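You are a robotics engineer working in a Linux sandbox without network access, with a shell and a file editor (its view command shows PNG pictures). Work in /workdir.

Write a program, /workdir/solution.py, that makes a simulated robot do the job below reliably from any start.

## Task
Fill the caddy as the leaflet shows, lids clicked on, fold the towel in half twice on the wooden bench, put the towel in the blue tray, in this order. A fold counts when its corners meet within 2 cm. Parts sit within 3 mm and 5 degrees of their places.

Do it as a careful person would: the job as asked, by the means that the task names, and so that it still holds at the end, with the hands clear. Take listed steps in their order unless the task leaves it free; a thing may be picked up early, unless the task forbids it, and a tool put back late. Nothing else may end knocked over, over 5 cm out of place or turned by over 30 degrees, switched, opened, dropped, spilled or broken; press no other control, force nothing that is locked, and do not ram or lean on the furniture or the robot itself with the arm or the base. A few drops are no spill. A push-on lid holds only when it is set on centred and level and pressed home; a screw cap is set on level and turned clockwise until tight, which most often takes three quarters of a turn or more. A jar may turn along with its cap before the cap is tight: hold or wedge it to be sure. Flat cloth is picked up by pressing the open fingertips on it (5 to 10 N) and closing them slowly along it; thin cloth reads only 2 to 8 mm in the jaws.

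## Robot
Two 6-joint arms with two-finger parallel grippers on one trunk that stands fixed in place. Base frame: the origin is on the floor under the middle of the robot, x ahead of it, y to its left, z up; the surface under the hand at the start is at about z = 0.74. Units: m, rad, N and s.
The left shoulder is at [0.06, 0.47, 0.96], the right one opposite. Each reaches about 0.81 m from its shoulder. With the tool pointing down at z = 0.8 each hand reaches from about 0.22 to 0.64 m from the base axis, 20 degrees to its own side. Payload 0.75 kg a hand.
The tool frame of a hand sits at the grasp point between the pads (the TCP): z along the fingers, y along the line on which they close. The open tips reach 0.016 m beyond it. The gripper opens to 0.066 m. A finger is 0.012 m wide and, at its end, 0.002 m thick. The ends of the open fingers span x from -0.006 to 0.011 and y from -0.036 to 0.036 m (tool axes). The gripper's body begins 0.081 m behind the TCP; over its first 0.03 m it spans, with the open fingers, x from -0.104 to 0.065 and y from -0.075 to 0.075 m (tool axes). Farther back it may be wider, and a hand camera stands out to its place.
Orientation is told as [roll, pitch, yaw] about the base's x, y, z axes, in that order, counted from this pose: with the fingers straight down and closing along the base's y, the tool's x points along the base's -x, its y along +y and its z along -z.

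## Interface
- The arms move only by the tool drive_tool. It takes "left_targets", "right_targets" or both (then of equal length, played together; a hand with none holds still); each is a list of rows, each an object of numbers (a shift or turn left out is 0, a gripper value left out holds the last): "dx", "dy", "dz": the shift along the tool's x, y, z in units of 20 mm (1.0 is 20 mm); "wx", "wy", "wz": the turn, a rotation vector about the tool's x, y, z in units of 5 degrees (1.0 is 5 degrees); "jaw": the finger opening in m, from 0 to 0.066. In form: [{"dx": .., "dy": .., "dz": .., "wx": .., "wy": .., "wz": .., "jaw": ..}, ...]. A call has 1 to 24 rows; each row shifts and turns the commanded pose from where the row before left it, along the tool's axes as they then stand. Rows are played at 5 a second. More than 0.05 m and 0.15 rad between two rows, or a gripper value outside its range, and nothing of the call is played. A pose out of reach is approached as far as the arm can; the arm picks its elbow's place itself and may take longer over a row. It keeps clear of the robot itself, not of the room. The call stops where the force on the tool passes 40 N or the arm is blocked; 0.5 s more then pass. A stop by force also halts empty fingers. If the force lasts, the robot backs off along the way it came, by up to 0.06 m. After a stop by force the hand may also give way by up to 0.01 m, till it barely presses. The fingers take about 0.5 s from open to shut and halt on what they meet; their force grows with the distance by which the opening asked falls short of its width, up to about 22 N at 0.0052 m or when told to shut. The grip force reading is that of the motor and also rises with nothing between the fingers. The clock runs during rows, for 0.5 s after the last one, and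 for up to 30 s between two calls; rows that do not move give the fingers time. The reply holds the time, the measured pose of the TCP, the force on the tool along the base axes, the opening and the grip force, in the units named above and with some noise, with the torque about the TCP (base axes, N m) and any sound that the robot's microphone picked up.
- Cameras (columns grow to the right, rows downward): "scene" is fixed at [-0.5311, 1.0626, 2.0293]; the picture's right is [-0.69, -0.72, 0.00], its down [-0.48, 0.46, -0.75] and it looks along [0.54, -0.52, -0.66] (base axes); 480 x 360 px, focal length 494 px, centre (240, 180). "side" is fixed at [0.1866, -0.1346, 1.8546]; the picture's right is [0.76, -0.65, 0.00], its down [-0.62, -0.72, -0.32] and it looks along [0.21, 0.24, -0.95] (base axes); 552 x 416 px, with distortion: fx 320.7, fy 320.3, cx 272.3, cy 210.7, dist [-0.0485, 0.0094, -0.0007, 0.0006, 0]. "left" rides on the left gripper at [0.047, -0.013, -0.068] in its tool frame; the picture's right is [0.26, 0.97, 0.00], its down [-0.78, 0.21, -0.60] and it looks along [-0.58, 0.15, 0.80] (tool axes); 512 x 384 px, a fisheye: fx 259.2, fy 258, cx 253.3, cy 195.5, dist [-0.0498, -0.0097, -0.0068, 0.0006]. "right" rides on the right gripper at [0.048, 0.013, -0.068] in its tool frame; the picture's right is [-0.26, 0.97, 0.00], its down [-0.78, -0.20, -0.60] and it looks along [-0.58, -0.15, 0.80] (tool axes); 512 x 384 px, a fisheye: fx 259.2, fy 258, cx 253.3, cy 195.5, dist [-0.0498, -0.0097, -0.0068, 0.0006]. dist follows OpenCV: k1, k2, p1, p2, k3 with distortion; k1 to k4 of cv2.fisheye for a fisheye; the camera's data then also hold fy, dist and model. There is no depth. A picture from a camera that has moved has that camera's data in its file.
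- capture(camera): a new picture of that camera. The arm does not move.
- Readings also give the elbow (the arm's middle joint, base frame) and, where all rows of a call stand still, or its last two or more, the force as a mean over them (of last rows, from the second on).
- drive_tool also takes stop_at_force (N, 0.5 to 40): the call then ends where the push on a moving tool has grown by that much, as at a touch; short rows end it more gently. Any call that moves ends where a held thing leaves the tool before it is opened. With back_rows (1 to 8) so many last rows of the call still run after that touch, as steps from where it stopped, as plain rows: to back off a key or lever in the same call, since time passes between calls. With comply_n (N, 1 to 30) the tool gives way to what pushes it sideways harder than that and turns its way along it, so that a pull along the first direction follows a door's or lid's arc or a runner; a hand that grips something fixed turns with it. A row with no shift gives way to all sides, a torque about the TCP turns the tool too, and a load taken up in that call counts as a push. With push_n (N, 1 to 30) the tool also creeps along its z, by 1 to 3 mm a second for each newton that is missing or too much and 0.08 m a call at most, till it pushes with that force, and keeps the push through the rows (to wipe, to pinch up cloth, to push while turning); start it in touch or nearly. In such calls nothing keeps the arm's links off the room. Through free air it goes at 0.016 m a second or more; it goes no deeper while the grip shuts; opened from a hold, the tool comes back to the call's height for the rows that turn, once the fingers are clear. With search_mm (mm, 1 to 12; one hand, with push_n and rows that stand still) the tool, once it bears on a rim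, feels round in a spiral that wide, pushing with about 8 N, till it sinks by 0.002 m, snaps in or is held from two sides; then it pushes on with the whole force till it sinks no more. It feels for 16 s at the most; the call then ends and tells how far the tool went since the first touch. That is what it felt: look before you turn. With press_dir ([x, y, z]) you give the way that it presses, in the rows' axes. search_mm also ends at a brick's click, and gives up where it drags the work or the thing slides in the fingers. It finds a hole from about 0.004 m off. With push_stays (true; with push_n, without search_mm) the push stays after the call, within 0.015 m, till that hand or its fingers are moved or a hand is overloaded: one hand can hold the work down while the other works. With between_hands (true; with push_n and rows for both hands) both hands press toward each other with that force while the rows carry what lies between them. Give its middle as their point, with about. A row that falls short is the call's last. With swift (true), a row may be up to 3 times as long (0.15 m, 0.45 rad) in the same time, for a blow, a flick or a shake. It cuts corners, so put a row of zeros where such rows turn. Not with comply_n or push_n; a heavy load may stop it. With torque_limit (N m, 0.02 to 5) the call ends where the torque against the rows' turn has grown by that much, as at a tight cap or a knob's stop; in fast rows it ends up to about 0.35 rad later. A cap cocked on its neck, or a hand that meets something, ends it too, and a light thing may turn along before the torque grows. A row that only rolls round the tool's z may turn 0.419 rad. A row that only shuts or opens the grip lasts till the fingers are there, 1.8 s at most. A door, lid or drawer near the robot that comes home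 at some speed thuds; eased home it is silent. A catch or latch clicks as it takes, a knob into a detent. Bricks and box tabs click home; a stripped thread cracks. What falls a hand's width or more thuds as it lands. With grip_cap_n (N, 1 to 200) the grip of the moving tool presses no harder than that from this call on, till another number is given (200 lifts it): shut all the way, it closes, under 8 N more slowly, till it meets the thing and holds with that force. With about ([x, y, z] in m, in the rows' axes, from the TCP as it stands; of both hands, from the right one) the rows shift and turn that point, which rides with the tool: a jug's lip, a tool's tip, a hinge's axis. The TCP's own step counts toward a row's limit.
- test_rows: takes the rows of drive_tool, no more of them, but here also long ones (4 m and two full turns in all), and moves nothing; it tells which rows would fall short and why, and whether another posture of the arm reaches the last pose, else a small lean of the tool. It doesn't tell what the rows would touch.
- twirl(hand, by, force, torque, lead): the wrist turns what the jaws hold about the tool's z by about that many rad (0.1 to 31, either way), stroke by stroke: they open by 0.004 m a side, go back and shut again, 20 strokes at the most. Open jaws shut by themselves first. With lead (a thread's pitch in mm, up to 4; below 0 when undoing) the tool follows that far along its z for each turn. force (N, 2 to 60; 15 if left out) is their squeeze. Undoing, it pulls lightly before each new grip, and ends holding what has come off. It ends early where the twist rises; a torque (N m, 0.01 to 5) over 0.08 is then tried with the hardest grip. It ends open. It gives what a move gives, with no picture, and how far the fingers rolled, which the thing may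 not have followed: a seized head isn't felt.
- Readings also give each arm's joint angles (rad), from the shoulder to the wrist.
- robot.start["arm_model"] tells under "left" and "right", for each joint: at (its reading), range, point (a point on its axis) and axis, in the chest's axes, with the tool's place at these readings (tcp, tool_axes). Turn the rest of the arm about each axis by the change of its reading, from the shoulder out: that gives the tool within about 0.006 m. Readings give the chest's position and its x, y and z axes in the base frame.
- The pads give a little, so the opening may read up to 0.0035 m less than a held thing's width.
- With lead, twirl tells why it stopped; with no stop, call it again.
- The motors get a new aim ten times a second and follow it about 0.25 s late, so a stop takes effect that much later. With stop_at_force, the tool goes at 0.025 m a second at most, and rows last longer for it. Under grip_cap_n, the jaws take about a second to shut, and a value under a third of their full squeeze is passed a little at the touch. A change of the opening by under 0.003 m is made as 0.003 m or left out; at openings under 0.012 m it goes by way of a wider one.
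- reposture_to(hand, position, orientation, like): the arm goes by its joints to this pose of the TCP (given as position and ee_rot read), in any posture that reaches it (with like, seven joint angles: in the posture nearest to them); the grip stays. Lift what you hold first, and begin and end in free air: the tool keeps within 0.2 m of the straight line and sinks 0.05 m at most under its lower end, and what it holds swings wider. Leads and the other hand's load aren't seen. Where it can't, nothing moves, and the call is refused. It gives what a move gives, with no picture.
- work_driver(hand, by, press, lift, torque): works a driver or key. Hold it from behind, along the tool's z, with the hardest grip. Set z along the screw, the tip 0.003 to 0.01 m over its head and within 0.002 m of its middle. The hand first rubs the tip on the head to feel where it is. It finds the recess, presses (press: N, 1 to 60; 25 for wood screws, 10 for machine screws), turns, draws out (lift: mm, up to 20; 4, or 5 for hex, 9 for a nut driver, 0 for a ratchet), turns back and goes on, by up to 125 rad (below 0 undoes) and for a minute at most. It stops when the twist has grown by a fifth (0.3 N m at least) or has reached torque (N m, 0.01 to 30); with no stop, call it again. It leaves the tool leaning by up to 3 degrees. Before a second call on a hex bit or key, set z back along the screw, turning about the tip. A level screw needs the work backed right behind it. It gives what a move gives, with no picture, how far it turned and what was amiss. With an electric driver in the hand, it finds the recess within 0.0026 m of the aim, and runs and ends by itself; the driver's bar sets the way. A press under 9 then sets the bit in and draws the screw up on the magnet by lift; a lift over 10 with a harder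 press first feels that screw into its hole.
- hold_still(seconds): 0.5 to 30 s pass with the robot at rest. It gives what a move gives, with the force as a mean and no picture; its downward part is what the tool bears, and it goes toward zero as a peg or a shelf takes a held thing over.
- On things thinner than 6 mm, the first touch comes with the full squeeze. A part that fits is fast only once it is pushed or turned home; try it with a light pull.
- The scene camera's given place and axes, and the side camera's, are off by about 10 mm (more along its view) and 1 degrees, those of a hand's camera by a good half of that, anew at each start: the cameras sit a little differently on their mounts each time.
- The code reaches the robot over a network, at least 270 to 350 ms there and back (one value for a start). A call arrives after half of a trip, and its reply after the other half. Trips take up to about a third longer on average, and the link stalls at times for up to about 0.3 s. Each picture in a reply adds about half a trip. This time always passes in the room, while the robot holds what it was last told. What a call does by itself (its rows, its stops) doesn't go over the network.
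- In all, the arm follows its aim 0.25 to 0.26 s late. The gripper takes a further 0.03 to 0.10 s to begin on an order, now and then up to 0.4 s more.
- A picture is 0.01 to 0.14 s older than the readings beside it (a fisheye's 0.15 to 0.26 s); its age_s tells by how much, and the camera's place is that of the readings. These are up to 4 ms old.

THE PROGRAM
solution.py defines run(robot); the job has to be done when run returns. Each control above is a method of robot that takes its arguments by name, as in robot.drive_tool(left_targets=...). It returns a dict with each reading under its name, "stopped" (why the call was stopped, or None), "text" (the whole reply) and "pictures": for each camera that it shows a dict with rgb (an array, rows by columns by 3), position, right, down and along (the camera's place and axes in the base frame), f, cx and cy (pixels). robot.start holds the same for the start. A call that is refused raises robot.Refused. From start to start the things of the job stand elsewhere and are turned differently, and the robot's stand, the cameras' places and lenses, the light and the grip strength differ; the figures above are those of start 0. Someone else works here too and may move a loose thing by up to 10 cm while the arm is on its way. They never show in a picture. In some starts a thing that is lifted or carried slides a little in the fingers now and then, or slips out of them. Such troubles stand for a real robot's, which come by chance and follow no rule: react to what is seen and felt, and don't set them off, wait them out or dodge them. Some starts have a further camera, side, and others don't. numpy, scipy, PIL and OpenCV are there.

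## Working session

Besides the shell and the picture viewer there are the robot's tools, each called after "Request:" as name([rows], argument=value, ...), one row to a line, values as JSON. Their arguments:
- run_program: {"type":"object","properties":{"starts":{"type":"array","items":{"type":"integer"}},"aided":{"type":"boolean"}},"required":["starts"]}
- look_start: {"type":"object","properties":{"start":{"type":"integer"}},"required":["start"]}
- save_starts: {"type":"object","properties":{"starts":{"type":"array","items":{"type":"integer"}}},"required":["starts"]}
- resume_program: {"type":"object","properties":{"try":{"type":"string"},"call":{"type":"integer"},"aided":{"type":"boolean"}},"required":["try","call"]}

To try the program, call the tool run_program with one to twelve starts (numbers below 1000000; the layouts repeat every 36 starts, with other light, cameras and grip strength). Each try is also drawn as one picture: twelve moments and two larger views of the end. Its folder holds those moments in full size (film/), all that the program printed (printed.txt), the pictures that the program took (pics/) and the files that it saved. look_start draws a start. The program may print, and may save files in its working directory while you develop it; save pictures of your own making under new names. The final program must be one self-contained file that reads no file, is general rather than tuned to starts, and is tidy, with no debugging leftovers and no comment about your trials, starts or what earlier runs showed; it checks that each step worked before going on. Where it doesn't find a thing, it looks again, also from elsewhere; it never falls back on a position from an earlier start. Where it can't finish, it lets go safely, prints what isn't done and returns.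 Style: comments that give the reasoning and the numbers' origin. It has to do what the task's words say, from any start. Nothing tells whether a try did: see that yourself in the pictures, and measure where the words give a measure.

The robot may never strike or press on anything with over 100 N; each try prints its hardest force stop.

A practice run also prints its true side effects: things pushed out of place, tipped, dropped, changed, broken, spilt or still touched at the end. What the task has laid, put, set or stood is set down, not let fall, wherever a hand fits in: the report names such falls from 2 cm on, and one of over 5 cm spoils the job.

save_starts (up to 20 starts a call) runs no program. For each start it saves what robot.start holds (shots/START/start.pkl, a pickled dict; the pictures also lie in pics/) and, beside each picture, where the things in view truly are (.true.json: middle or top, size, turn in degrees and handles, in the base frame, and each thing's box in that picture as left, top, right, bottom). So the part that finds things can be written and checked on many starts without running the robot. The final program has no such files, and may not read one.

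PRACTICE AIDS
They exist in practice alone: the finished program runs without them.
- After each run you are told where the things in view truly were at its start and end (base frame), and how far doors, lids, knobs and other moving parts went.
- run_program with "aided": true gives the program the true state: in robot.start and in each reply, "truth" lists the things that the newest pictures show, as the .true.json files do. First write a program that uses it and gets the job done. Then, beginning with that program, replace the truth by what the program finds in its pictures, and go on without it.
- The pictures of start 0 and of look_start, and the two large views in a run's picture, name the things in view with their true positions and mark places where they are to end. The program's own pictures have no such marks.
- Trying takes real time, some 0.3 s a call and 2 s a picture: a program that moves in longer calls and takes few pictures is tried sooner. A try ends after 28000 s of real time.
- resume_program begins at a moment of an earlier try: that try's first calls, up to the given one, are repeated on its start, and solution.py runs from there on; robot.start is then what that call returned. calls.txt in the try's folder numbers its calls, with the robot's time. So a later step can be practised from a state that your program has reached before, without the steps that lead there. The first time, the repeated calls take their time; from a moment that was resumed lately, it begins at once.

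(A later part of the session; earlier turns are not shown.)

```bash
cd /workdir && cat src/c_shapes.py src/d_find.py src/i_run.py
```

```text
# ---------------------------------------------------------------- the rigid things and their edges

class Solid:
    """A rigid thing: the middle of its foot, and its axes with z up through it."""

    def __init__(self, foot, axes=np.eye(3)):
        self.foot, self.axes = np.array(foot, float), axes

    def local(self, points):
        return (points - self.foot) @ self.axes

    def world(self, points):
        return np.asarray(points) @ self.axes.T + self.foot

    def at(self, foot, axes=None):
        twin = copy.copy(self)
        twin.foot, twin.axes = np.array(foot, float), either(axes, self.axes)
        return twin

    def gap(self, points):
        """About how far these points are from the surface; negative inside."""
        return self.local_gap(self.local(points))


def circle(radius, z, angles):
    """Points of a level circle, and its direction at each."""
    cos, sin, zero = np.cos(angles), np.sin(angles), np.zeros(len(angles))
    return np.c_[radius * cos, radius * sin, zero + z], np.c_[-sin, cos, zero]


def line(start, end, spacing=0.003):
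    """Points along a straight edge, and its direction at each."""
    start, end = np.array(start, float), np.array(end, float)
    count = max(1, round(np.linalg.norm(end - start) / spacing))
    return start + (end - start) * (np.arange(count)[:, None] + 0.5) / count, np.tile(unit(end - start), (count, 1))


# Outlines from the foot up: height and radius (mm), and the paint from there on. Fitted to close-up pictures.
BOTTLE = [(0, 18.5, 'body'), (1.5, 20, 'body'), (51, 20, 'white'), (73.3, 20, 'body'), (78, 20, 'body'),
          (84, 18.7, 'body'), (89.2, 15.7, 'body'), (89.3, 11.9, 'white'), (100.5, 11.9, 'white'), (100.6, 5, 'white'),
          (118, 2, 'white')]
SHAKER = [(0, 18, 'body'), (2, 20, 'body'), (28.5, 20, 'white'), (51, 20, 'body'), (55, 20, 'body'), (56, 19, 'body'),
          (56.1, 16.7, 'white'), (62.5, 16.7, 'white'), (64, 15.2, 'white')]
BOTTLE_LID = [(0, 15.05, 'body'), (33.2, 15.05, 'body'), (33.7, 14.55, 'body')]
SHAKER_LID = [(0, 20.3, 'body'), (12.9, 20.3, 'body'), (14.4, 18.8, 'body')]


class Part(Solid):
    """A bottle, shaker or lid: a turned shape."""

    def __init__(self, name, outline, colour):
        super().__init__([0, 0, BENCH_Z])
        self.name, self.colour = name, colour
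        self.levels, self.radii = np.array([row[:2] for row in outline], float).T / 1000
        self.paints = [colour if row[2] == 'body' else row[2] for row in outline]
        self.height, self.radius = self.levels[-1], self.radii.max()
        self.slopes = np.diff(self.radii) / np.diff(self.levels)

    def local_gap(self, points):
        radius, z = np.hypot(points[..., 0], points[..., 1])[..., None], points[..., 2:]
        within = np.clip(z, self.levels[:-1], self.levels[1:])
        out = radius - self.radii[:-1] - self.slopes * (within - self.levels[:-1])
        return np.where(within == z, out / np.hypot(1, self.slopes), np.hypot(np.maximum(out, 0), z - within)).min(-1)

    def edges(self, eye):
        """The outline as seen from the eye, and the borders between paints (all in the part's axes)."""
        distance, bearing = math.hypot(*eye[:2]), angle_of(eye)
        # A stretch faces the eye at those angles from the eye's bearing whose cosine is over this limit.
        limits = (self.radii[:-1] + self.slopes * (eye[2] - self.levels[:-1])) / distance
        found = []
        for k in np.flatnonzero((np.abs(limits) < 1) & (np.diff(self.levels) > 0.002)):
            for angle in bearing + np.array([-1, 1]) * math.acos(limits[k]):
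                found.append(line(*(along(angle) * self.radii[i] + UP * self.levels[i] for i in (k, k + 1))))
        limits = np.r_[np.sign(eye[2]) * 2, limits, np.sign(self.height - eye[2]) * 2]    # with the foot and the top
        for k, (z, radius) in enumerate(zip(self.levels, self.radii)):
            angles = np.linspace(-math.pi, math.pi, max(4, round(radius * 2100)), endpoint=False)
            below, above = np.cos(angles) > limits[k], np.cos(angles) > limits[k + 1]
            shown = (below != above) | (below & (k > 0 and self.paints[k] != self.paints[k - 1]))
            found.append(circle(radius, z, bearing + angles[shown]))
        return found

    def hull(self):
        """Points all over its outside."""
        levels = np.unique(np.r_[self.levels, np.arange(0, self.height, 0.015)])
        return np.vstack([circle(np.interp(z, self.levels, self.radii), z, np.arange(16) * 22.5 * DEG)[0] for z in levels])

    def marks(self):
        """Points that show a paint (weight above 0) or must not, with the x axis towards the eye."""
        near, sides = np.array([-38, 0, 38]) * DEG, np.array([-90, 90]) * DEG
        inside, outside = [], [(circle(self.radius + 0.006, 0, np.zeros(1))[0], self.colour)]
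        for k in np.flatnonzero((np.diff(self.levels) > 0.009) & (self.radii[1:] > 0.01)):
            for z in np.linspace(self.levels[k], self.levels[k + 1], 5)[[1, 3]]:
                inside.append((circle(self.radii[k], z, near)[0], self.paints[k]))
                outside.append((circle(self.radii[k] + 0.006, z, sides)[0], self.paints[k]))
        if self.radii[-1] > 0.01:
            inside.append((circle(self.radii[-1] * 0.7, self.height, np.arange(6) * 60 * DEG)[0], self.paints[-1]))
            outside.append((circle(self.radius + 0.006, self.height, np.array([130, 180, 230]) * DEG)[0], self.paints[-1]))
        return [(points, paint, weight * len(points) / sum(len(mark[0]) for mark in marks))
                for marks, weight in ((inside, 1.0), (outside, -0.5)) for points, paint in marks]


class Caddy(Solid):
    """A block with four holes. Its x axis points away from the side that has the label."""
    HALF, TOP, FLOOR, PITCH, HOLE = 0.066, 0.030, 0.008, 0.031, 0.021
    HOLES = np.array([[1, 1, 0], [1, -1, 0], [-1, 1, 0], [-1, -1, 0]]) * PITCH + UP * FLOOR
    LABEL = np.array([-HALF, 0.043, 0.0255])    # its upper left corner; it is 17 mm high
    name = 'caddy'

    def local_gap(self, points):
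        x, y, z = np.abs(points[..., 0]), np.abs(points[..., 1]), points[..., 2]
        block = np.maximum(np.maximum(x, y) - self.HALF, z - self.TOP)
        return np.maximum(block, np.minimum(self.HOLE - np.hypot(x - self.PITCH, y - self.PITCH), z - self.FLOOR))

    def edges(self, eye):
        found = []
        for quarter in range(4):
            way, other = along(quarter * 90 * DEG), along((quarter + 1) * 90 * DEG)
            middle = way * self.HALF + UP * self.TOP
            facing = unit(eye - middle) @ way
            if facing < 0 or quarter != 2:
                found.append(line(middle - other * 0.054, middle + other * 0.054, 0.004))     # the corners are rounded
            elif facing > 0.2:      # the label's upper border outshines the edge above it
                found.append(line(self.LABEL, self.LABEL * [1, -1, 1], 0.004))
            points, ways = circle(self.HOLE, self.TOP, np.arange(0, 360, 10) * DEG)
            found.append((points + (way + other) * self.PITCH, ways))
        return found

    def hull(self):
        return np.mgrid[-self.HALF:self.HALF:12j, -self.HALF:self.HALF:12j, self.TOP:1].reshape(3, -1).T

    def marks(self):
        def square(half, z):
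            return np.array([about_z(quarter * 90 * DEG) @ [half, y, z] for quarter in range(4) for y in (-0.04, 0, 0.04)])
        holes = np.vstack([circle(0.015, self.TOP - self.FLOOR, np.arange(5) * 72 * DEG)[0] + hole for hole in self.HOLES])
        top = np.vstack([square(0.059, self.TOP), square(0.0, self.TOP)])
        return [(top, 'caddy', 0.7), (top, 'hollow', -0.25), (holes, 'hollow', 0.3), (square(0.075, self.TOP), 'caddy', -0.25)]


class FilledCaddy(Caddy):
    """The caddy and the parts that stand in it, which are given in its axes, as one thing."""

    def __init__(self, caddy, inside):
        super().__init__(caddy.foot, caddy.axes)
        self.inside = inside

    def local_gap(self, points):
        return np.min([super().local_gap(points), *(part.gap(points) for part in self.inside)], 0)

    def edges(self, eye):
        return super().edges(eye) + [(part.world(points), ways) for part in self.inside
                                     for points, ways in part.edges(part.local(eye))]

    def hull(self):
        return np.vstack([super().hull(), *(part.world(part.hull()) for part in self.inside)])

    def pieces(self):
        """The bare caddy and then each part, where they stand."""
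        return [Caddy(self.foot, self.axes), *(part.at(self.world(part.foot), self.axes) for part in self.inside)]


class Leaflet(Solid):
    """A sheet that stands like a tent, its ridge along y."""
    DEPTH, HALF, HEIGHT = 0.0965, 0.21, 0.265
    name = 'leaflet'

    def local_gap(self, points):
        slope = unit(np.array([self.HEIGHT, self.DEPTH]))
        roof = (np.abs(points[..., 0]) - self.DEPTH) * slope[0] + points[..., 2] * slope[1]
        return np.maximum(np.maximum(roof, points[..., 2] - self.HEIGHT), np.abs(points[..., 1]) - self.HALF)

    def front(self, y, share):
        return [self.DEPTH * (share - 1), y, self.HEIGHT * share]

    def edges(self, eye):
        corners = [self.front(side * self.HALF, share) for side, share in ((1, 1), (1, 0), (-1, 0), (-1, 1))]
        return [line(a, b, 0.01) for a, b in zip(corners, corners[1:])]

    def hull(self):
        front = np.array([self.front(y, share) for y in np.linspace(-1, 1, 15) * self.HALF for share in np.linspace(0, 1, 24)])
        return np.vstack([front, front * [-1, 1, 1]])

    def marks(self):
        ends, across = (-self.HALF, self.HALF), np.linspace(-0.19, 0.19, 9)
        paper = ([self.front(y * 0.96, share) for y in ends for share in (0.05, 0.15, 0.3, 0.5, 0.7, 0.9)]
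                 + [self.front(y, share) for y in across for share in (0.04, 0.5)])
        bench = [[x, y * 1.07, 0] for y in ends for x in np.linspace(-0.1, 0, 5)] + [[-0.108, y, 0] for y in across]
        return [(np.array(paper), 'white', 0.5), (np.array(paper), 'wood', -0.5), (np.array(bench), 'wood', 0.5)]


def unblocked(points, eye, solids, margin):
    """Which of the points the eye sees past these solids, each taken as so much larger."""
    reach = np.geomspace(0.002, 0.25, 40)[:, None]
    rays = points[:, None] + unit(eye - points)[:, None] * reach
    clear = np.ones(len(points), bool)
    for solid in solids:
        clear &= solid.gap(rays).min(1) > margin
    return clear


def shown_edges(view, solid, others):
    """The solid's edge points that the view shows, as pixels, their normals and the points themselves."""
    camera = view.camera
    points, ways = (np.vstack(column) for column in zip(*solid.edges(solid.local(camera.position))))
    points, ways = solid.world(points), ways @ solid.axes.T
    pixels = camera.project(points)
    shown = sample(view.clear, pixels, cv2.BORDER_CONSTANT) > 0.99
    shown[shown] = (unblocked(points[shown], camera.position, [solid], -0.0002)
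                    & unblocked(points[shown], camera.position, others, 0.0015))
    normals = unit(camera.project(points + ways * 1e-4) - pixels)[:, ::-1] * [1, -1]
    return pixels[shown], normals[shown], points[shown]


def fit(view, solid, others, shift, twist, axes=np.eye(3), pivot=None):
    """The solid moved so that its edges lie on those of the picture, and the share of them that then do.

    shift and twist tell how far off its place (m) and turn (rad) may be, along and about the given axes.
    """
    spread = np.r_[shift, twist]
    pivot = solid.foot if pivot is None else pivot

    def moved(x):
        rotation = turn(axes @ (x[3:] * spread[3:]))
        return solid.at(pivot + axes @ (x[:3] * spread[:3]) + rotation @ (solid.foot - pivot), rotation @ solid.axes)

    def linearised(x):
        pixels, normals, points = shown_edges(view, moved(x), others)
        steps = np.concatenate([np.tile(axes.T[:, None], (1, len(points), 1)), np.cross(axes.T[:, None], points - pivot)])
        return pixels, normals, (view.camera.project(points + steps * 1e-4) - pixels) * (spread / 1e-4)[:, None, None]

    pixels, normals, slopes = linearised(np.zeros(6))
    if len(pixels) < 20:
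        return solid, 0.0
    # First many random poses, to find the one that has the most contrast across its edges.
    x = np.zeros(6)
    for scale in (1.0, 0.3):
        tries = x + np.random.default_rng(0).normal(size=(1500, 6)) * scale
        tensor = sample(view.contrast, pixels + np.einsum('tk,kni->tni', tries, slopes))
        across = np.einsum('tnk,nk->tn', tensor, normals[:, [0, 0, 1]] * normals[:, [0, 1, 1]] * [1, 2, 1])
        x = tries[np.argmax(np.sqrt(np.maximum(across, 0)).mean(1) * (1 - 0.004 * (tries ** 2).sum(1)))]
    # Then each point goes to the steepest change of colour near it.
    for span in (3.0, 2.0, 1.5, 1.5):
        pixels, normals, slopes = linearised(x)
        if len(pixels) < 20:
            return solid, 0.0
        steps = np.arange(-span - 1.25, span + 1.26, 0.25)
        profile = sample(view.smooth, pixels[:, None] + normals[:, None] * steps[:, None])
        change = np.linalg.norm(profile[:, 8:] - profile[:, :-8], axis=-1)
        peak = np.argmax(change[:, 1:-1], 1) + 1
        before, top, after = (change[np.arange(len(peak)), peak + k] for k in (-1, 0, 1))
        misses = steps[4:-4][peak] + 0.125 * np.clip((after - before) / (2 * top - before - after + 1e-6), -1, 1)
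        sure = (top >= before) & (top >= after) & (top > 5)
        matrix, step = np.einsum('kni,ni->nk', slopes, normals), np.zeros(6)
        for _ in range(4):      # neighbouring points err alike, so all together count as 40
            weights = sure * np.minimum(top / 20, 1) / (1 + ((misses - matrix @ step) / (span / 3)) ** 2)
            weights = weights * min(1, 40 / len(pixels)) / 0.4 ** 2
            step = np.linalg.solve(matrix.T * weights @ matrix + np.eye(6), matrix.T * weights @ misses - x)
        x = x + step
    fit.debug = pixels, normals, misses - matrix @ step, sure, x  #D
    return moved(x), np.mean(sure & (np.abs(misses - matrix @ step) < 0.8))


# ---------------------------------------------------------------- finding the rigid things

def likeness(view, solid, feet, bearings):
    """How well the view's paints match the solid, standing at each of these places: 1.5 at best, 0 if unseen."""
    cos, sin = np.cos(bearings)[:, None], np.sin(bearings)[:, None]
    total = 0.0
    for points, paint, weight in solid.marks():
        x, y, z = points.T
        places = feet[:, None] + np.dstack([x * cos - y * sin, x * sin + y * cos, z + 0 * cos])
        total = total + weight * view.at(places, view.paints[paint]).mean(1)
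    return total


def places_round(middle, slack, step):
    xs, ys = (np.arange(-round(side / step), round(side / step) + 1) * step for side in np.broadcast_to(slack, 2))
    return np.array([[x, y, 0] for x in xs for y in ys]) + middle


def settle_on_edges(views, scores, solid, others, slack, swing=0.0):
    """Fits the solid in the two views that match it best. Returns it upright on the bench, or None."""
    fits = [fit(views[i], solid, others, (slack, slack, 0.002), (0.01, 0.01, swing + 1e-4))
            for i in np.argsort(scores)[::-1][:2] if scores[i] > 0.45]
    fits = [found for found, share in fits if share > 0.55]
    settle_on_edges.debug = np.round(scores, 1), len(fits)  #D
    if not fits:
        return None
    return solid.at(at_height(np.mean([found.foot for found in fits], 0), BENCH_Z), about_z(angle_of(fits[0].axes[:, 0])))


def find_block(views, guess, slack, swing):
    """The caddy or the leaflet, up to so far from the guess and turned by up to so much; or None."""
    for step, twist in ((0.012, 7 * DEG), (0.003, 2 * DEG)):
        feet = places_round(guess.foot, slack, step)
        bearings = angle_of(guess.axes[:, 0]) + np.arange(-round(swing / twist), round(swing / twist) + 1) * twist
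        feet, bearings = np.repeat(feet, len(bearings), 0), np.tile(bearings, len(feet))
        scores = np.array([likeness(view, guess, feet, bearings) for view in views])
        best = np.argmax(np.maximum(scores, -0.2).sum(0))
        guess, slack, swing = guess.at(feet[best], about_z(bearings[best])), step, twist
    return settle_on_edges(views, scores[:, best], guess, [], 0.004, 2 * DEG)


def find_part(views, part, others, middle, slack):
    """The part, standing on the bench up to so far from the middle and clear of the other things; or None."""
    feet = places_round(at_height(middle, BENCH_Z), slack, 0.004)
    for other in others:
        feet = feet[other.gap(feet + UP * 0.004) > part.radius - 0.008]
    # Only places where some view shows the body's paint are worth the full test.
    low = feet + UP * min(part.height * 0.7, 0.02)
    feet = feet[np.any([view.at(low + unit((view.camera.position - low) * [1, 1, 0]) * part.radius * 0.8,
                                view.paints[part.colour]) > 0 for view in views], 0)]
    if not len(feet):
        return None
    eyes = [view.camera.position for view in views]
    scores = np.array([likeness(view, part, feet, np.arctan2(eye[1] - feet[:, 1], eye[0] - feet[:, 0]))
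                       for view, eye in zip(views, eyes)])
    # Telling what hides each place is costly, so that is done for the thousand likeliest ones alone.
    likeliest = np.argsort(-(np.maximum(scores, 0) ** 2).sum(0))[:1000]
    feet = feet[likeliest]
    scores = scores[:, likeliest] * [unblocked(feet + UP * part.height / 2, eye, others, 0.0) for eye in eyes]
    # A view from afar is blurred and its aim less sure, so it counts less.
    nearness = np.array([np.minimum(1, 0.35 / np.linalg.norm(feet - view.camera.position, axis=1)) ** 2 for view in views])
    total = (np.where(scores > 0, scores ** 2, scores) * nearness).sum(0)
    for _ in range(3):
        best = np.argmax(total)
        found = settle_on_edges(views, scores[:, best], part.at(feet[best]), others, 0.003)
        if found and scores[:, best].max() > 0.7:
            return found
        total[np.linalg.norm(feet - feet[best], axis=1) < 0.025] = -np.inf
    return None


# ---------------------------------------------------------------- the job

def let_go(rig, filler):
    """Sets down what the hands hold and takes them up, clear of the work."""
    try:
        if filler.item:
            filler.put_down()
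        arms = [arm for arm in rig.arms if arm.jaw < 0.001 and not filler.item]     # shut on the towel
        if arms:
            rig.play({arm: arm.path(holding(arm, at_height(arm.goal[0], BENCH_Z + 0.035), arm.goal[1]), step=0.012)
                      for arm in arms}, free=False)
            release_cloth(rig, arms)
        rig.play({arm: arm.path(holding(arm, at_height(arm.goal[0], max(arm.goal[0][2], 0.95)), arm.goal[1]), step=0.015)
                  for arm in rig.arms})
    except (Trouble, rig.robot.Refused) as trouble:
        print(f'The hands could not be cleared: {trouble}.')


def run(robot):
    rig = Rig(robot)
    filler = Filler(rig)
    undone = ['filling the caddy', 'the first fold', 'the second fold', 'putting the towel in the tray']
    try:
        filler.fill()
        undone.pop(0)
        ends, tray = first_fold(rig, filler.caddy)
        undone.pop(0)
        packet, corners_meet = second_fold(rig, draw_aside(rig, ends, tray))
        undone.pop(0)
        put_in_tray(rig, packet, tray)
        print('Done: the caddy is filled and the folded towel lies in the tray.' if corners_meet else
              "The caddy is filled and the towel is in the tray, but the second fold's corners were not seen to meet.")
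    except (Trouble, robot.Refused) as trouble:
        print(f"Stopped, as {trouble}. Not done: {', '.join(undone)}.")
        let_go(rig, filler)
```

```bash
cd /workdir && grep -l "slipped out" runs/*/out.txt runs/*/printed.txt 2>/dev/null | head -40; echo; grep -l "^plan" runs/*/out.txt | wc -l; cat runs/097_start344/printed.txt; ls runs/097_start344; tail -40 runs/097_start344/calls.txt | cut -c1-200; cat dev/sol_all.py; cat dev/x.py
```

```text
runs/031_start0/out.txt
runs/032_start34/out.txt
runs/065_start185/out.txt

61
Stopped, as the sugar shaker is nowhere to be seen. Not done: filling the caddy, the first fold, the second fold, putting the towel in the tray.
calls.txt
film
film.png
pics
printed.txt
solution.py
151 316.8 s capture
152 319.5 s drive_tool
153 319.9 s capture
154 327.7 s drive_tool
155 328.2 s capture
156 330.7 s drive_tool
157 331.1 s capture
158 334.6 s drive_tool
159 335.0 s capture
160 337.6 s drive_tool
161 337.9 s capture
162 350.9 s drive_tool
163 351.2 s capture
164 353.5 s drive_tool
165 353.8 s capture
166 356.6 s drive_tool
167 356.9 s capture
168 364.8 s drive_tool
169 365.1 s capture
170 367.6 s drive_tool
171 368.0 s capture
172 371.6 s drive_tool
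173 371.9 s capture
174 374.5 s drive_tool
175 374.9 s capture
176 388.2 s drive_tool
177 388.6 s capture
178 390.9 s drive_tool
179 391.3 s capture
180 394.0 s drive_tool
181 394.4 s capture
182 402.2 s drive_tool
183 402.5 s capture
184 405.1 s drive_tool
185 405.5 s capture
186 409.0 s drive_tool
187 409.4 s capture
188 411.9 s drive_tool
189 412.3 s capture
190 424.4 s drive_tool
exec(open('/workdir/dev/x.py').read())
whole=run
def run(robot):
    sp=Spy(robot)
    try: whole(sp)
    finally: sp.save()
# experiment harness: final modules plus logging
import sys,os,glob,pickle; sys.path[:0]=['/workdir/dev']
import numpy as np
np.set_printoptions(precision=4, suppress=True, linewidth=200)
for f in sorted(glob.glob('/workdir/src/[a-z]_*.py')): exec(compile(open(f).read(),f,'exec'),globals())
def startno(): return int(os.getcwd().split('start')[-1].split('_')[0])
class Spy:
    def __init__(s,robot):
        s.r=robot; s.start=robot.start; s.Refused=robot.Refused; s.log=[]; s.pics=[]; s.marks={}; s.last=robot.start; s.tag=''; s.truth=robot.start.get('truth')
        sys.stdout=open('out.txt','w',buffering=1)
    def __getattr__(s,name):
        def f(**kw):
            r=getattr(s.r,name)(**kw); s.log.append(dict(name=name,kw=kw,reply={k:v for k,v in r.items() if k!='pictures'})); s.truth=r.get('truth')
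            if 'left_position' in r: s.last=r
            if name=='capture':
                p=dict(r['pictures'][kw['camera']]); p.update(cam=kw['camera'],tag=s.tag,truth=r.get('truth'),reading={k:v for k,v in s.last.items() if k not in('pictures','truth','text')},call=len(s.log)); s.pics.append(p)
            if r.get('stopped'): print(f'[{len(s.log)}] STOPPED',r['stopped'])
            for l in r['text'].split('\n'):
                if 'heard' in l or 'short' in l: print(f'[{len(s.log)}]',l[:200])
            return r
        return f
    def save(s): pickle.dump(dict(start=s.start,log=s.log,pics=s.pics,marks=s.marks),open('log.pkl','wb'))
    def thing(s,name): return [t for t in s.truth or [] if t['name']==name]
def show(rig,arm,tag=''):
    print(f"[{len(rig.robot.log)}] t={rig.robot.last['t']} {tag} {arm.name[0]} p={arm.position} e={((arm.position-arm.goal[0])*1000).round(1)} eR={np.degrees(turn_of(arm.axes@arm.goal[1].T)).round(1)} F={arm.force} jaw={arm.opening}")
def log_towel(rig,tag,cam='scene'):
    sp=rig.robot; sp.tag=tag; t=sp.thing('towel')
    if not t and sp.truth is not None: sp.capture(camera=cam); t=sp.thing('towel')
    if hasattr(sp,'marks'): sp.marks[tag]=len(sp.log)
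    if not t: print(tag,'towel not seen'); return
    t=t[0]; C=np.array(t['own_corners']); d=lambda i,j:int(1000*np.linalg.norm(C[i]-C[j]))
    print(f'[{len(sp.log)}]',tag,'corners',(C*1000).round().astype(int).tolist(),'top',t['top_z'],'open',t['lies_open'],'d01',d(0,1),'d23',d(2,3),'d03',d(0,3),'d12',d(1,2),{k:v for k,v in t.items() if k not in('name','centre','corners','own_corners','top_z','lies_open','box')} or ''); return C
def snap(rig,tag,*arms):
    C=log_towel(rig,tag)
    for a in arms: rig.look(a)
    return C
def tell(rig,tag,s,q,T=None):
    T=[t for t in (T or rig.robot.truth or []) if s.name in t['name'] and 'centre' in t]; txt=''
    if T:
        h=getattr(s,'height',0.03 if s.name=='caddy' else 0.265); c=s.world(UP*h/2); t=min(T,key=lambda t:np.linalg.norm(t['centre']-c))
        txt=f"err {((c-t['centre'])*1000).round(1)} true {t['centre']} tilt {t.get('tilt')}"+''.join(f' {k}={v}' for k,v in t.items() if k not in('name','centre','size','yaw','tilt','foot_top_z','box'))
    print(f'[{len(rig.robot.log)}] {tag} {s.name} q={q:.2f} tilt={np.degrees(s.axes[:2,2]).round(1)}',txt)
_look=Rig.look
def _spylook(rig,arm):
    v=_look(rig,arm); P=getattr(rig.robot,'pics',None)
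    if isinstance(P,list) and P: P[-1]['view']=dict(wood=v.wood,position=v.camera.position,axes=v.camera.axes,hidden=np.packbits(v.hidden),tool=(v.reading[0],v.axes))
    return v
Rig.look=_spylook
def view_of(p):
    v=View.__new__(View); d=p['view']; v.rgb=p['rgb']; v.wood=d['wood']; v.hidden=np.unpackbits(d['hidden'])[:384*512].reshape(384,512)>0
    v.camera=Camera(p,d['position'],d['axes']); v.reading=d['tool']; v.axes=d['tool'][1]
    logs=np.log(cv2.GaussianBlur(v.rgb.astype(np.float32),(0,0),0.8)+8)
    v.tint=(np.dstack([logs[...,0]-logs[...,1],logs[...,2]-logs[...,1],logs.mean(-1)])-v.wood).astype(np.float32); return v
```

View /workdir/runs/097_start344/film.png

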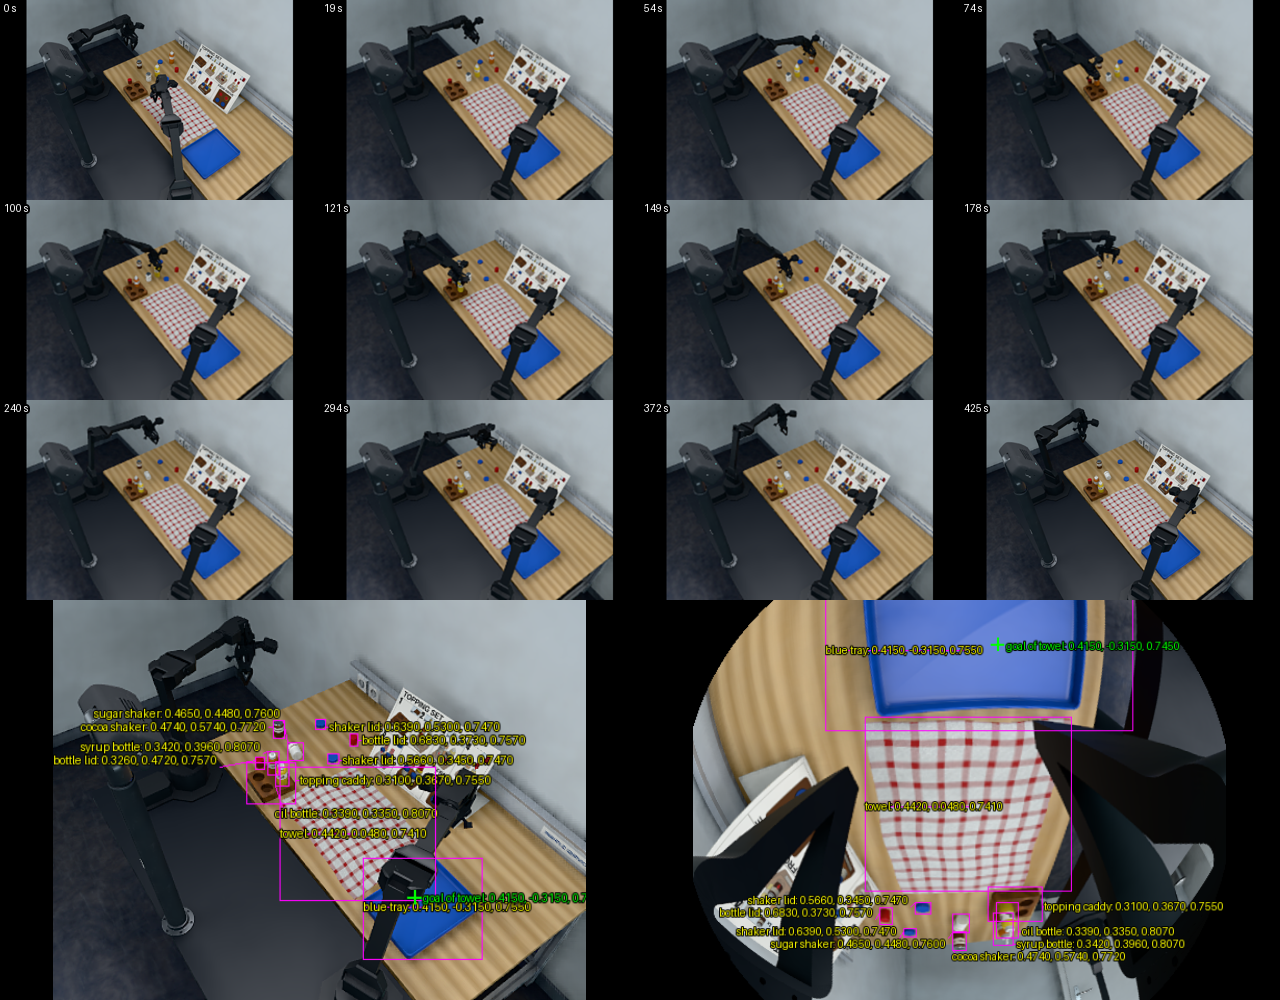

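```bash
cd /workdir && for r in 031_start0 032_start34 065_start185; do echo == $r; grep -B8 -A12 "LOST" runs/$r/out.txt | cut -c1-220 | head -40; done; sed -n 60,100p runs/097_start344/calls.txt; ls runs/097_start344/pics | head -80 | tr '\n' ' '
```

```text
== 031_start0
[230] at shaker lid q=0.98 tilt=[0.9 0.7] err [-0.5 -2.7 -0.5] true [0.645, 0.358, 0.747] tilt 0
   grip miss [-1.   0.8 -1.9]
[234] at shaker lid q=1.00 tilt=[1.  0.5] err [-0.5 -2.9 -0.3] true [0.645, 0.358, 0.747] tilt 0
   grip miss [ 4.3 -0.8  4.9]
[238] at shaker lid q=1.00 tilt=[1.3 0.6] err [-0.5 -2.9 -0.4] true [0.645, 0.358, 0.747] tilt 0
   grip miss [4.6 0.3 5.8]
set 0.01 -3.3569051061618493
[241] STOPPED stopped in row 6 (left hand): the held thing left the tool; the commanded pose is now the measured one
[241] t=412.9 LOST l p=[0.644  0.3547 0.9188] e=[0. 0. 0.] eR=[0. 0. 0.] F=[-8.4  0.5 -0.3] jaw=0.0
ASTRAY the shaker lid slipped out of the fingers
[257] found caddy q=0.00 tilt=[0. 0.] err [-1.9  1.6  0. ] true [0.378, 0.372, 0.755] tilt 0
[257] found leaflet q=0.00 tilt=[0. 0.] 
[257] found syrup bottle q=0.00 tilt=[0. 0.] err [-2.3  0.9 -0. ] true [0.411, 0.402, 0.807] tilt 0
[257] found oil bottle q=0.00 tilt=[0. 0.] err [-0.6  1.  -0. ] true [0.406, 0.34, 0.807] tilt 0
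[257] found sugar shaker q=0.00 tilt=[0. 0.] err [-2.2  0.3  0. ] true [0.349, 0.406, 0.78] tilt 0
[257] found cocoa shaker q=0.00 tilt=[0. 0.] err [-2.5  1.3  0. ] true [0.346, 0.343, 0.78] tilt 0
[257] found bottle lid q=0.00 tilt=[0. 0.] err [-2.3  0.9  0.1] true [0.411, 0.402, 0.854] tilt 0
[257] found bottle lid q=0.00 tilt=[0. 0.] err [-0.6  1.   0.1] true [0.406, 0.34, 0.854] tilt 0
[257] found shaker lid q=0.00 tilt=[0. 0.] err [-2.2  0.3  0.3] true [0.349, 0.406, 0.811] tilt 0
[257] found shaker lid q=0.00 tilt=[0. 0.] err [ 3.4 -3.4  0.2] true [0.638, 0.339, 0.747] tilt 0
plan shaker lid [0.6414 0.3356 0.74  ] -13 15 True 439.0
== 032_start34
set 0.009600000000000001 186.7545720201733
[317] left hand out of reach, approached as far as the arm can: row 9 (row 9: joint 5 at its end (1 is at the shoulder); short by 0.005 m and 0.052 rad)
[318] held shaker lid q=0.97 tilt=[4.6 0.5] err [3.9 1.1 8.5] true [0.431, 0.36, 1.004] tilt 6
    slid [-1.   0.1  1.1] 32.1 [np.float64(0.97), np.float64(0.97)]
[318] caddy caddy q=0.00 tilt=[0. 0.] err [ 5.7 -8.6  0. ] true [0.395, 0.346, 0.755] tilt 0
ASTRAY the caddy has moved
[330] STOPPED stopped in row 4 (left hand): the held thing left the tool; the commanded pose is now the measured one
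[330] heard: thud
[330] t=609.3 LOST l p=[0.5583 0.42   1.0418] e=[0. 0. 0.] eR=[0. 0. 0.] F=[ 1.3 -0.3  0.8] jaw=0.0
ASTRAY the shaker lid slipped out of the fingers
[337] found caddy q=0.00 tilt=[0. 0.] err [ 5.7 -8.9  0. ] true [0.395, 0.346, 0.755] tilt 0
[337] found syrup bottle q=0.00 tilt=[0. 0.] err [ 6.4 -9.1 -0. ] true [0.357, 0.323, 0.807] tilt 0
[337] found oil bottle q=0.00 tilt=[0. 0.] err [ 5.6 -8.7 -0. ] true [0.372, 0.383, 0.807] tilt 0
[337] found sugar shaker q=0.00 tilt=[0. 0.] err [ 6.8 -8.2  0. ] true [0.417, 0.308, 0.78] tilt 0
[337] found cocoa shaker q=0.00 tilt=[0. 0.] err [ 5.9 -7.8  0. ] true [0.432, 0.368, 0.78] tilt 0
[337] found bottle lid q=0.00 tilt=[0. 0.] err [ 6.4 -9.1  0.1] true [0.357, 0.323, 0.854] tilt 0
[337] found bottle lid q=0.00 tilt=[0. 0.] err [ 5.6 -8.7  0.1] true [0.372, 0.383, 0.854] tilt 0
[337] found shaker lid q=0.00 tilt=[0. 0.] err [ 6.8 -8.2  0.3] true [0.417, 0.308, 0.811] tilt 0
[337] found shaker lid q=0.00 tilt=[0. 0.] err [  8.6 -10.5   0.2] true [0.568, 0.402, 0.747] tilt 180
plan shaker lid [0.5766 0.3915 0.74  ] -9 15 True 618.5
[340] above shaker lid q=0.96 tilt=[0.3 0.4] err [0.7 6.3 1.5] true [0.568, 0.402, 0.747] tilt 180
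== 065_start185
[15] found shaker lid q=0.00 tilt=[0. 0.] err [ 3.4 -0.5  0.2] true [0.504, 0.312, 0.747] tilt 0
[15] found shaker lid q=0.00 tilt=[0. 0.] err [3.2 0.4 0.2] true [0.553, 0.389, 0.747] tilt 0
label 0 0 0.9065040650406504 1.0
plan syrup bottle [0.8003 0.3702 0.74  ] -8 50 False 38.1
[21] above syrup bottle q=0.71 tilt=[-0.1  0.5] err [-0.  -6.2  1. ] true [0.797, 0.372, 0.799] tilt 0
[25] at syrup bottle q=0.79 tilt=[-0.3  0.6] err [ 0.2 -6.6  1.2] true [0.797, 0.372, 0.799] tilt 0
   grip miss [ 1.6 -0.4 -0.7]
[28] STOPPED stopped in row 4 (left hand): the held thing left the tool; the commanded pose is now the measured one
[28] t=61.0 LOST l p=[0.795  0.3661 0.9327] e=[0. 0. 0.] eR=[0. 0. 0.] F=[17.  -2.5  0.5] jaw=0.0
ASTRAY the syrup bottle slipped out of the fingers
[44] found caddy q=0.00 tilt=[0. 0.] err [ 1.8 -0.3  0. ] true [0.326, 0.36, 0.755] tilt 0
[44] found leaflet q=0.00 tilt=[0. 0.] 
[44] found syrup bottle q=0.00 tilt=[0. 0.] err [ 0.7 -1.4 -0. ] true [0.798, 0.37, 0.799] tilt 0
[44] found oil bottle q=0.00 tilt=[0. 0.] err [ 2.3  0.3 -0. ] true [0.639, 0.44, 0.799] tilt 0
[44] found cocoa shaker q=0.00 tilt=[0. 0.] err [1.7 0.4 0. ] true [0.341, 0.502, 0.772] tilt 0
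[44] found sugar shaker q=0.00 tilt=[0. 0.] err [ 2.3 -1.4  0. ] true [0.671, 0.339, 0.772] tilt 0
[44] found bottle lid q=0.00 tilt=[0. 0.] err [ 1.1 -1.3 -0.1] true [0.656, 0.53, 0.757] tilt 0
[44] found bottle lid q=0.00 tilt=[0. 0.] err [ 0.4  2.  -0.1] true [0.447, 0.574, 0.757] tilt 0
[44] found shaker lid q=0.00 tilt=[0. 0.] err [ 2.4 -1.7  0.2] true [0.553, 0.389, 0.747] tilt 0
[44] found shaker lid q=0.00 tilt=[0. 0.] err [ 2.5 -0.8  0.2] true [0.504, 0.312, 0.747] tilt 0
plan syrup bottle [0.7987 0.3686 0.74  ] -8 50 False 88.8
[46] above syrup bottle q=0.74 tilt=[-0.2  0.7] err [-0.7 -6.8  1.1] true [0.798, 0.37, 0.799] tilt 0
[50] at syrup bottle q=0.82 tilt=[-0.3  0.6] err [-0.6 -6.8  1.2] true [0.798, 0.37, 0.799] tilt 0
   grip miss [ 1.4  1.  -0.8]
[53] STOPPED stopped in row 5 (left hand): the held thing left the tool; the commanded pose is now the measured one
[53] t=116.6 LOST l p=[0.7923 0.3637 0.9561] e=[0. 0. 0.] eR=[0. 0. 0.] F=[10.  -1.6  1.5] jaw=0.0
ASTRAY the syrup bottle slipped out of the fingers
[69] found caddy q=0.00 tilt=[0. 0.] err [ 1.3 -0.3  0. ] true [0.326, 0.36, 0.755] tilt 0
[69] found leaflet q=0.00 tilt=[0. 0.] 
[69] found syrup bottle q=0.00 tilt=[0. 0.] err [ 1.1 -0.7 -0. ] true [0.799, 0.371, 0.799] tilt 0
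[69] found oil bottle q=0.00 tilt=[0. 0.] err [ 2.5  0.3 -0. ] true [0.639, 0.44, 0.799] tilt 0
[69] found cocoa shaker q=0.00 tilt=[0. 0.] err [ 2.2 -2.6  0. ] true [0.341, 0.502, 0.772] tilt 0
[69] found sugar shaker q=0.00 tilt=[0. 0.] err [ 1.2 -3.1  0. ] true [0.671, 0.339, 0.772] tilt 0
[69] found bottle lid q=0.00 tilt=[0. 0.] err [ 0.7 -1.3 -0.1] true [0.656, 0.53, 0.757] tilt 0
[69] found bottle lid q=0.00 tilt=[0. 0.] err [ 0.8  2.2 -0.1] true [0.447, 0.574, 0.757] tilt 0
[69] found shaker lid q=0.00 tilt=[0. 0.] err [ 2.7 -1.7  0.2] true [0.553, 0.389, 0.747] tilt 0
[69] found shaker lid q=0.00 tilt=[0. 0.] err [ 1.1 -1.5  0.2] true [0.504, 0.312, 0.747] tilt 0
plan syrup bottle [0.8001 0.3703 0.74  ] -8 50 False 144.8
60 118.2 s drive_tool
61 119.5 s drive_tool
62 120.8 s drive_tool
63 122.1 s drive_tool
64 123.4 s drive_tool
65 124.7 s drive_tool
66 125.9 s drive_tool
67 127.2 s drive_tool
68 128.5 s drive_tool
69 129.7 s drive_tool
70 131.0 s drive_tool
71 132.7 s drive_tool
72 134.3 s drive_tool
73 135.6 s drive_tool
74 137.3 s drive_tool
75 139.6 s drive_tool
76 140.0 s capture
77 141.1 s test_rows
78 141.4 s test_rows
79 145.2 s drive_tool
80 145.6 s capture
81 148.2 s drive_tool
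82 149.4 s drive_tool
83 150.7 s drive_tool
84 151.0 s capture
85 153.4 s drive_tool
86 155.1 s drive_tool
87 155.6 s test_rows
88 155.9 s test_rows
89 158.8 s drive_tool
90 160.7 s drive_tool
91 162.2 s drive_tool
92 164.3 s drive_tool
93 164.6 s capture
94 167.0 s drive_tool
95 167.3 s capture
96 170.0 s drive_tool
97 170.4 s capture
98 178.1 s drive_tool
99 178.4 s capture
100 181.0 s drive_tool
000_left.json 000_left.png 000_right.json 000_right.png 000_scene.json 000_scene.png 000_side.json 000_side.png 002_left.json 002_left.png 003_right.json 003_right.png 006_left.json 006_left.png 007_right.json 007_right.png 009_left.json 009_left.png 010_right.json 010_right.png 014_left.json 014_left.png 016_left.json 016_left.png 019_left.json 019_left.png 023_left.json 023_left.png 027_left.json 027_left.png 033_left.json 033_left.png 040_left.json 040_left.png 043_left.json 043_left.png 057_left.json 057_left.png 060_left.json 060_left.png 066_left.json 066_left.png 071_left.json 071_left.png 075_left.json 075_left.png 095_left.json 095_left.png 100_left.json 100_left.png 105_left.json 105_left.png 115_left.json 115_left.png 117_left.json 117_left.png 120_left.json 120_left.png 123_left.json 123_left.png 125_left.json 125_left.png 127_left.json 127_left.png 130_left.json 130_left.png 133_left.json 133_left.png 135_left.json 135_left.png 137_left.json 137_left.png 140_left.json 140_left.png 142_left.json 142_left.png 144_left.json 144_left.png 146_left.json 146_left.png 
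```

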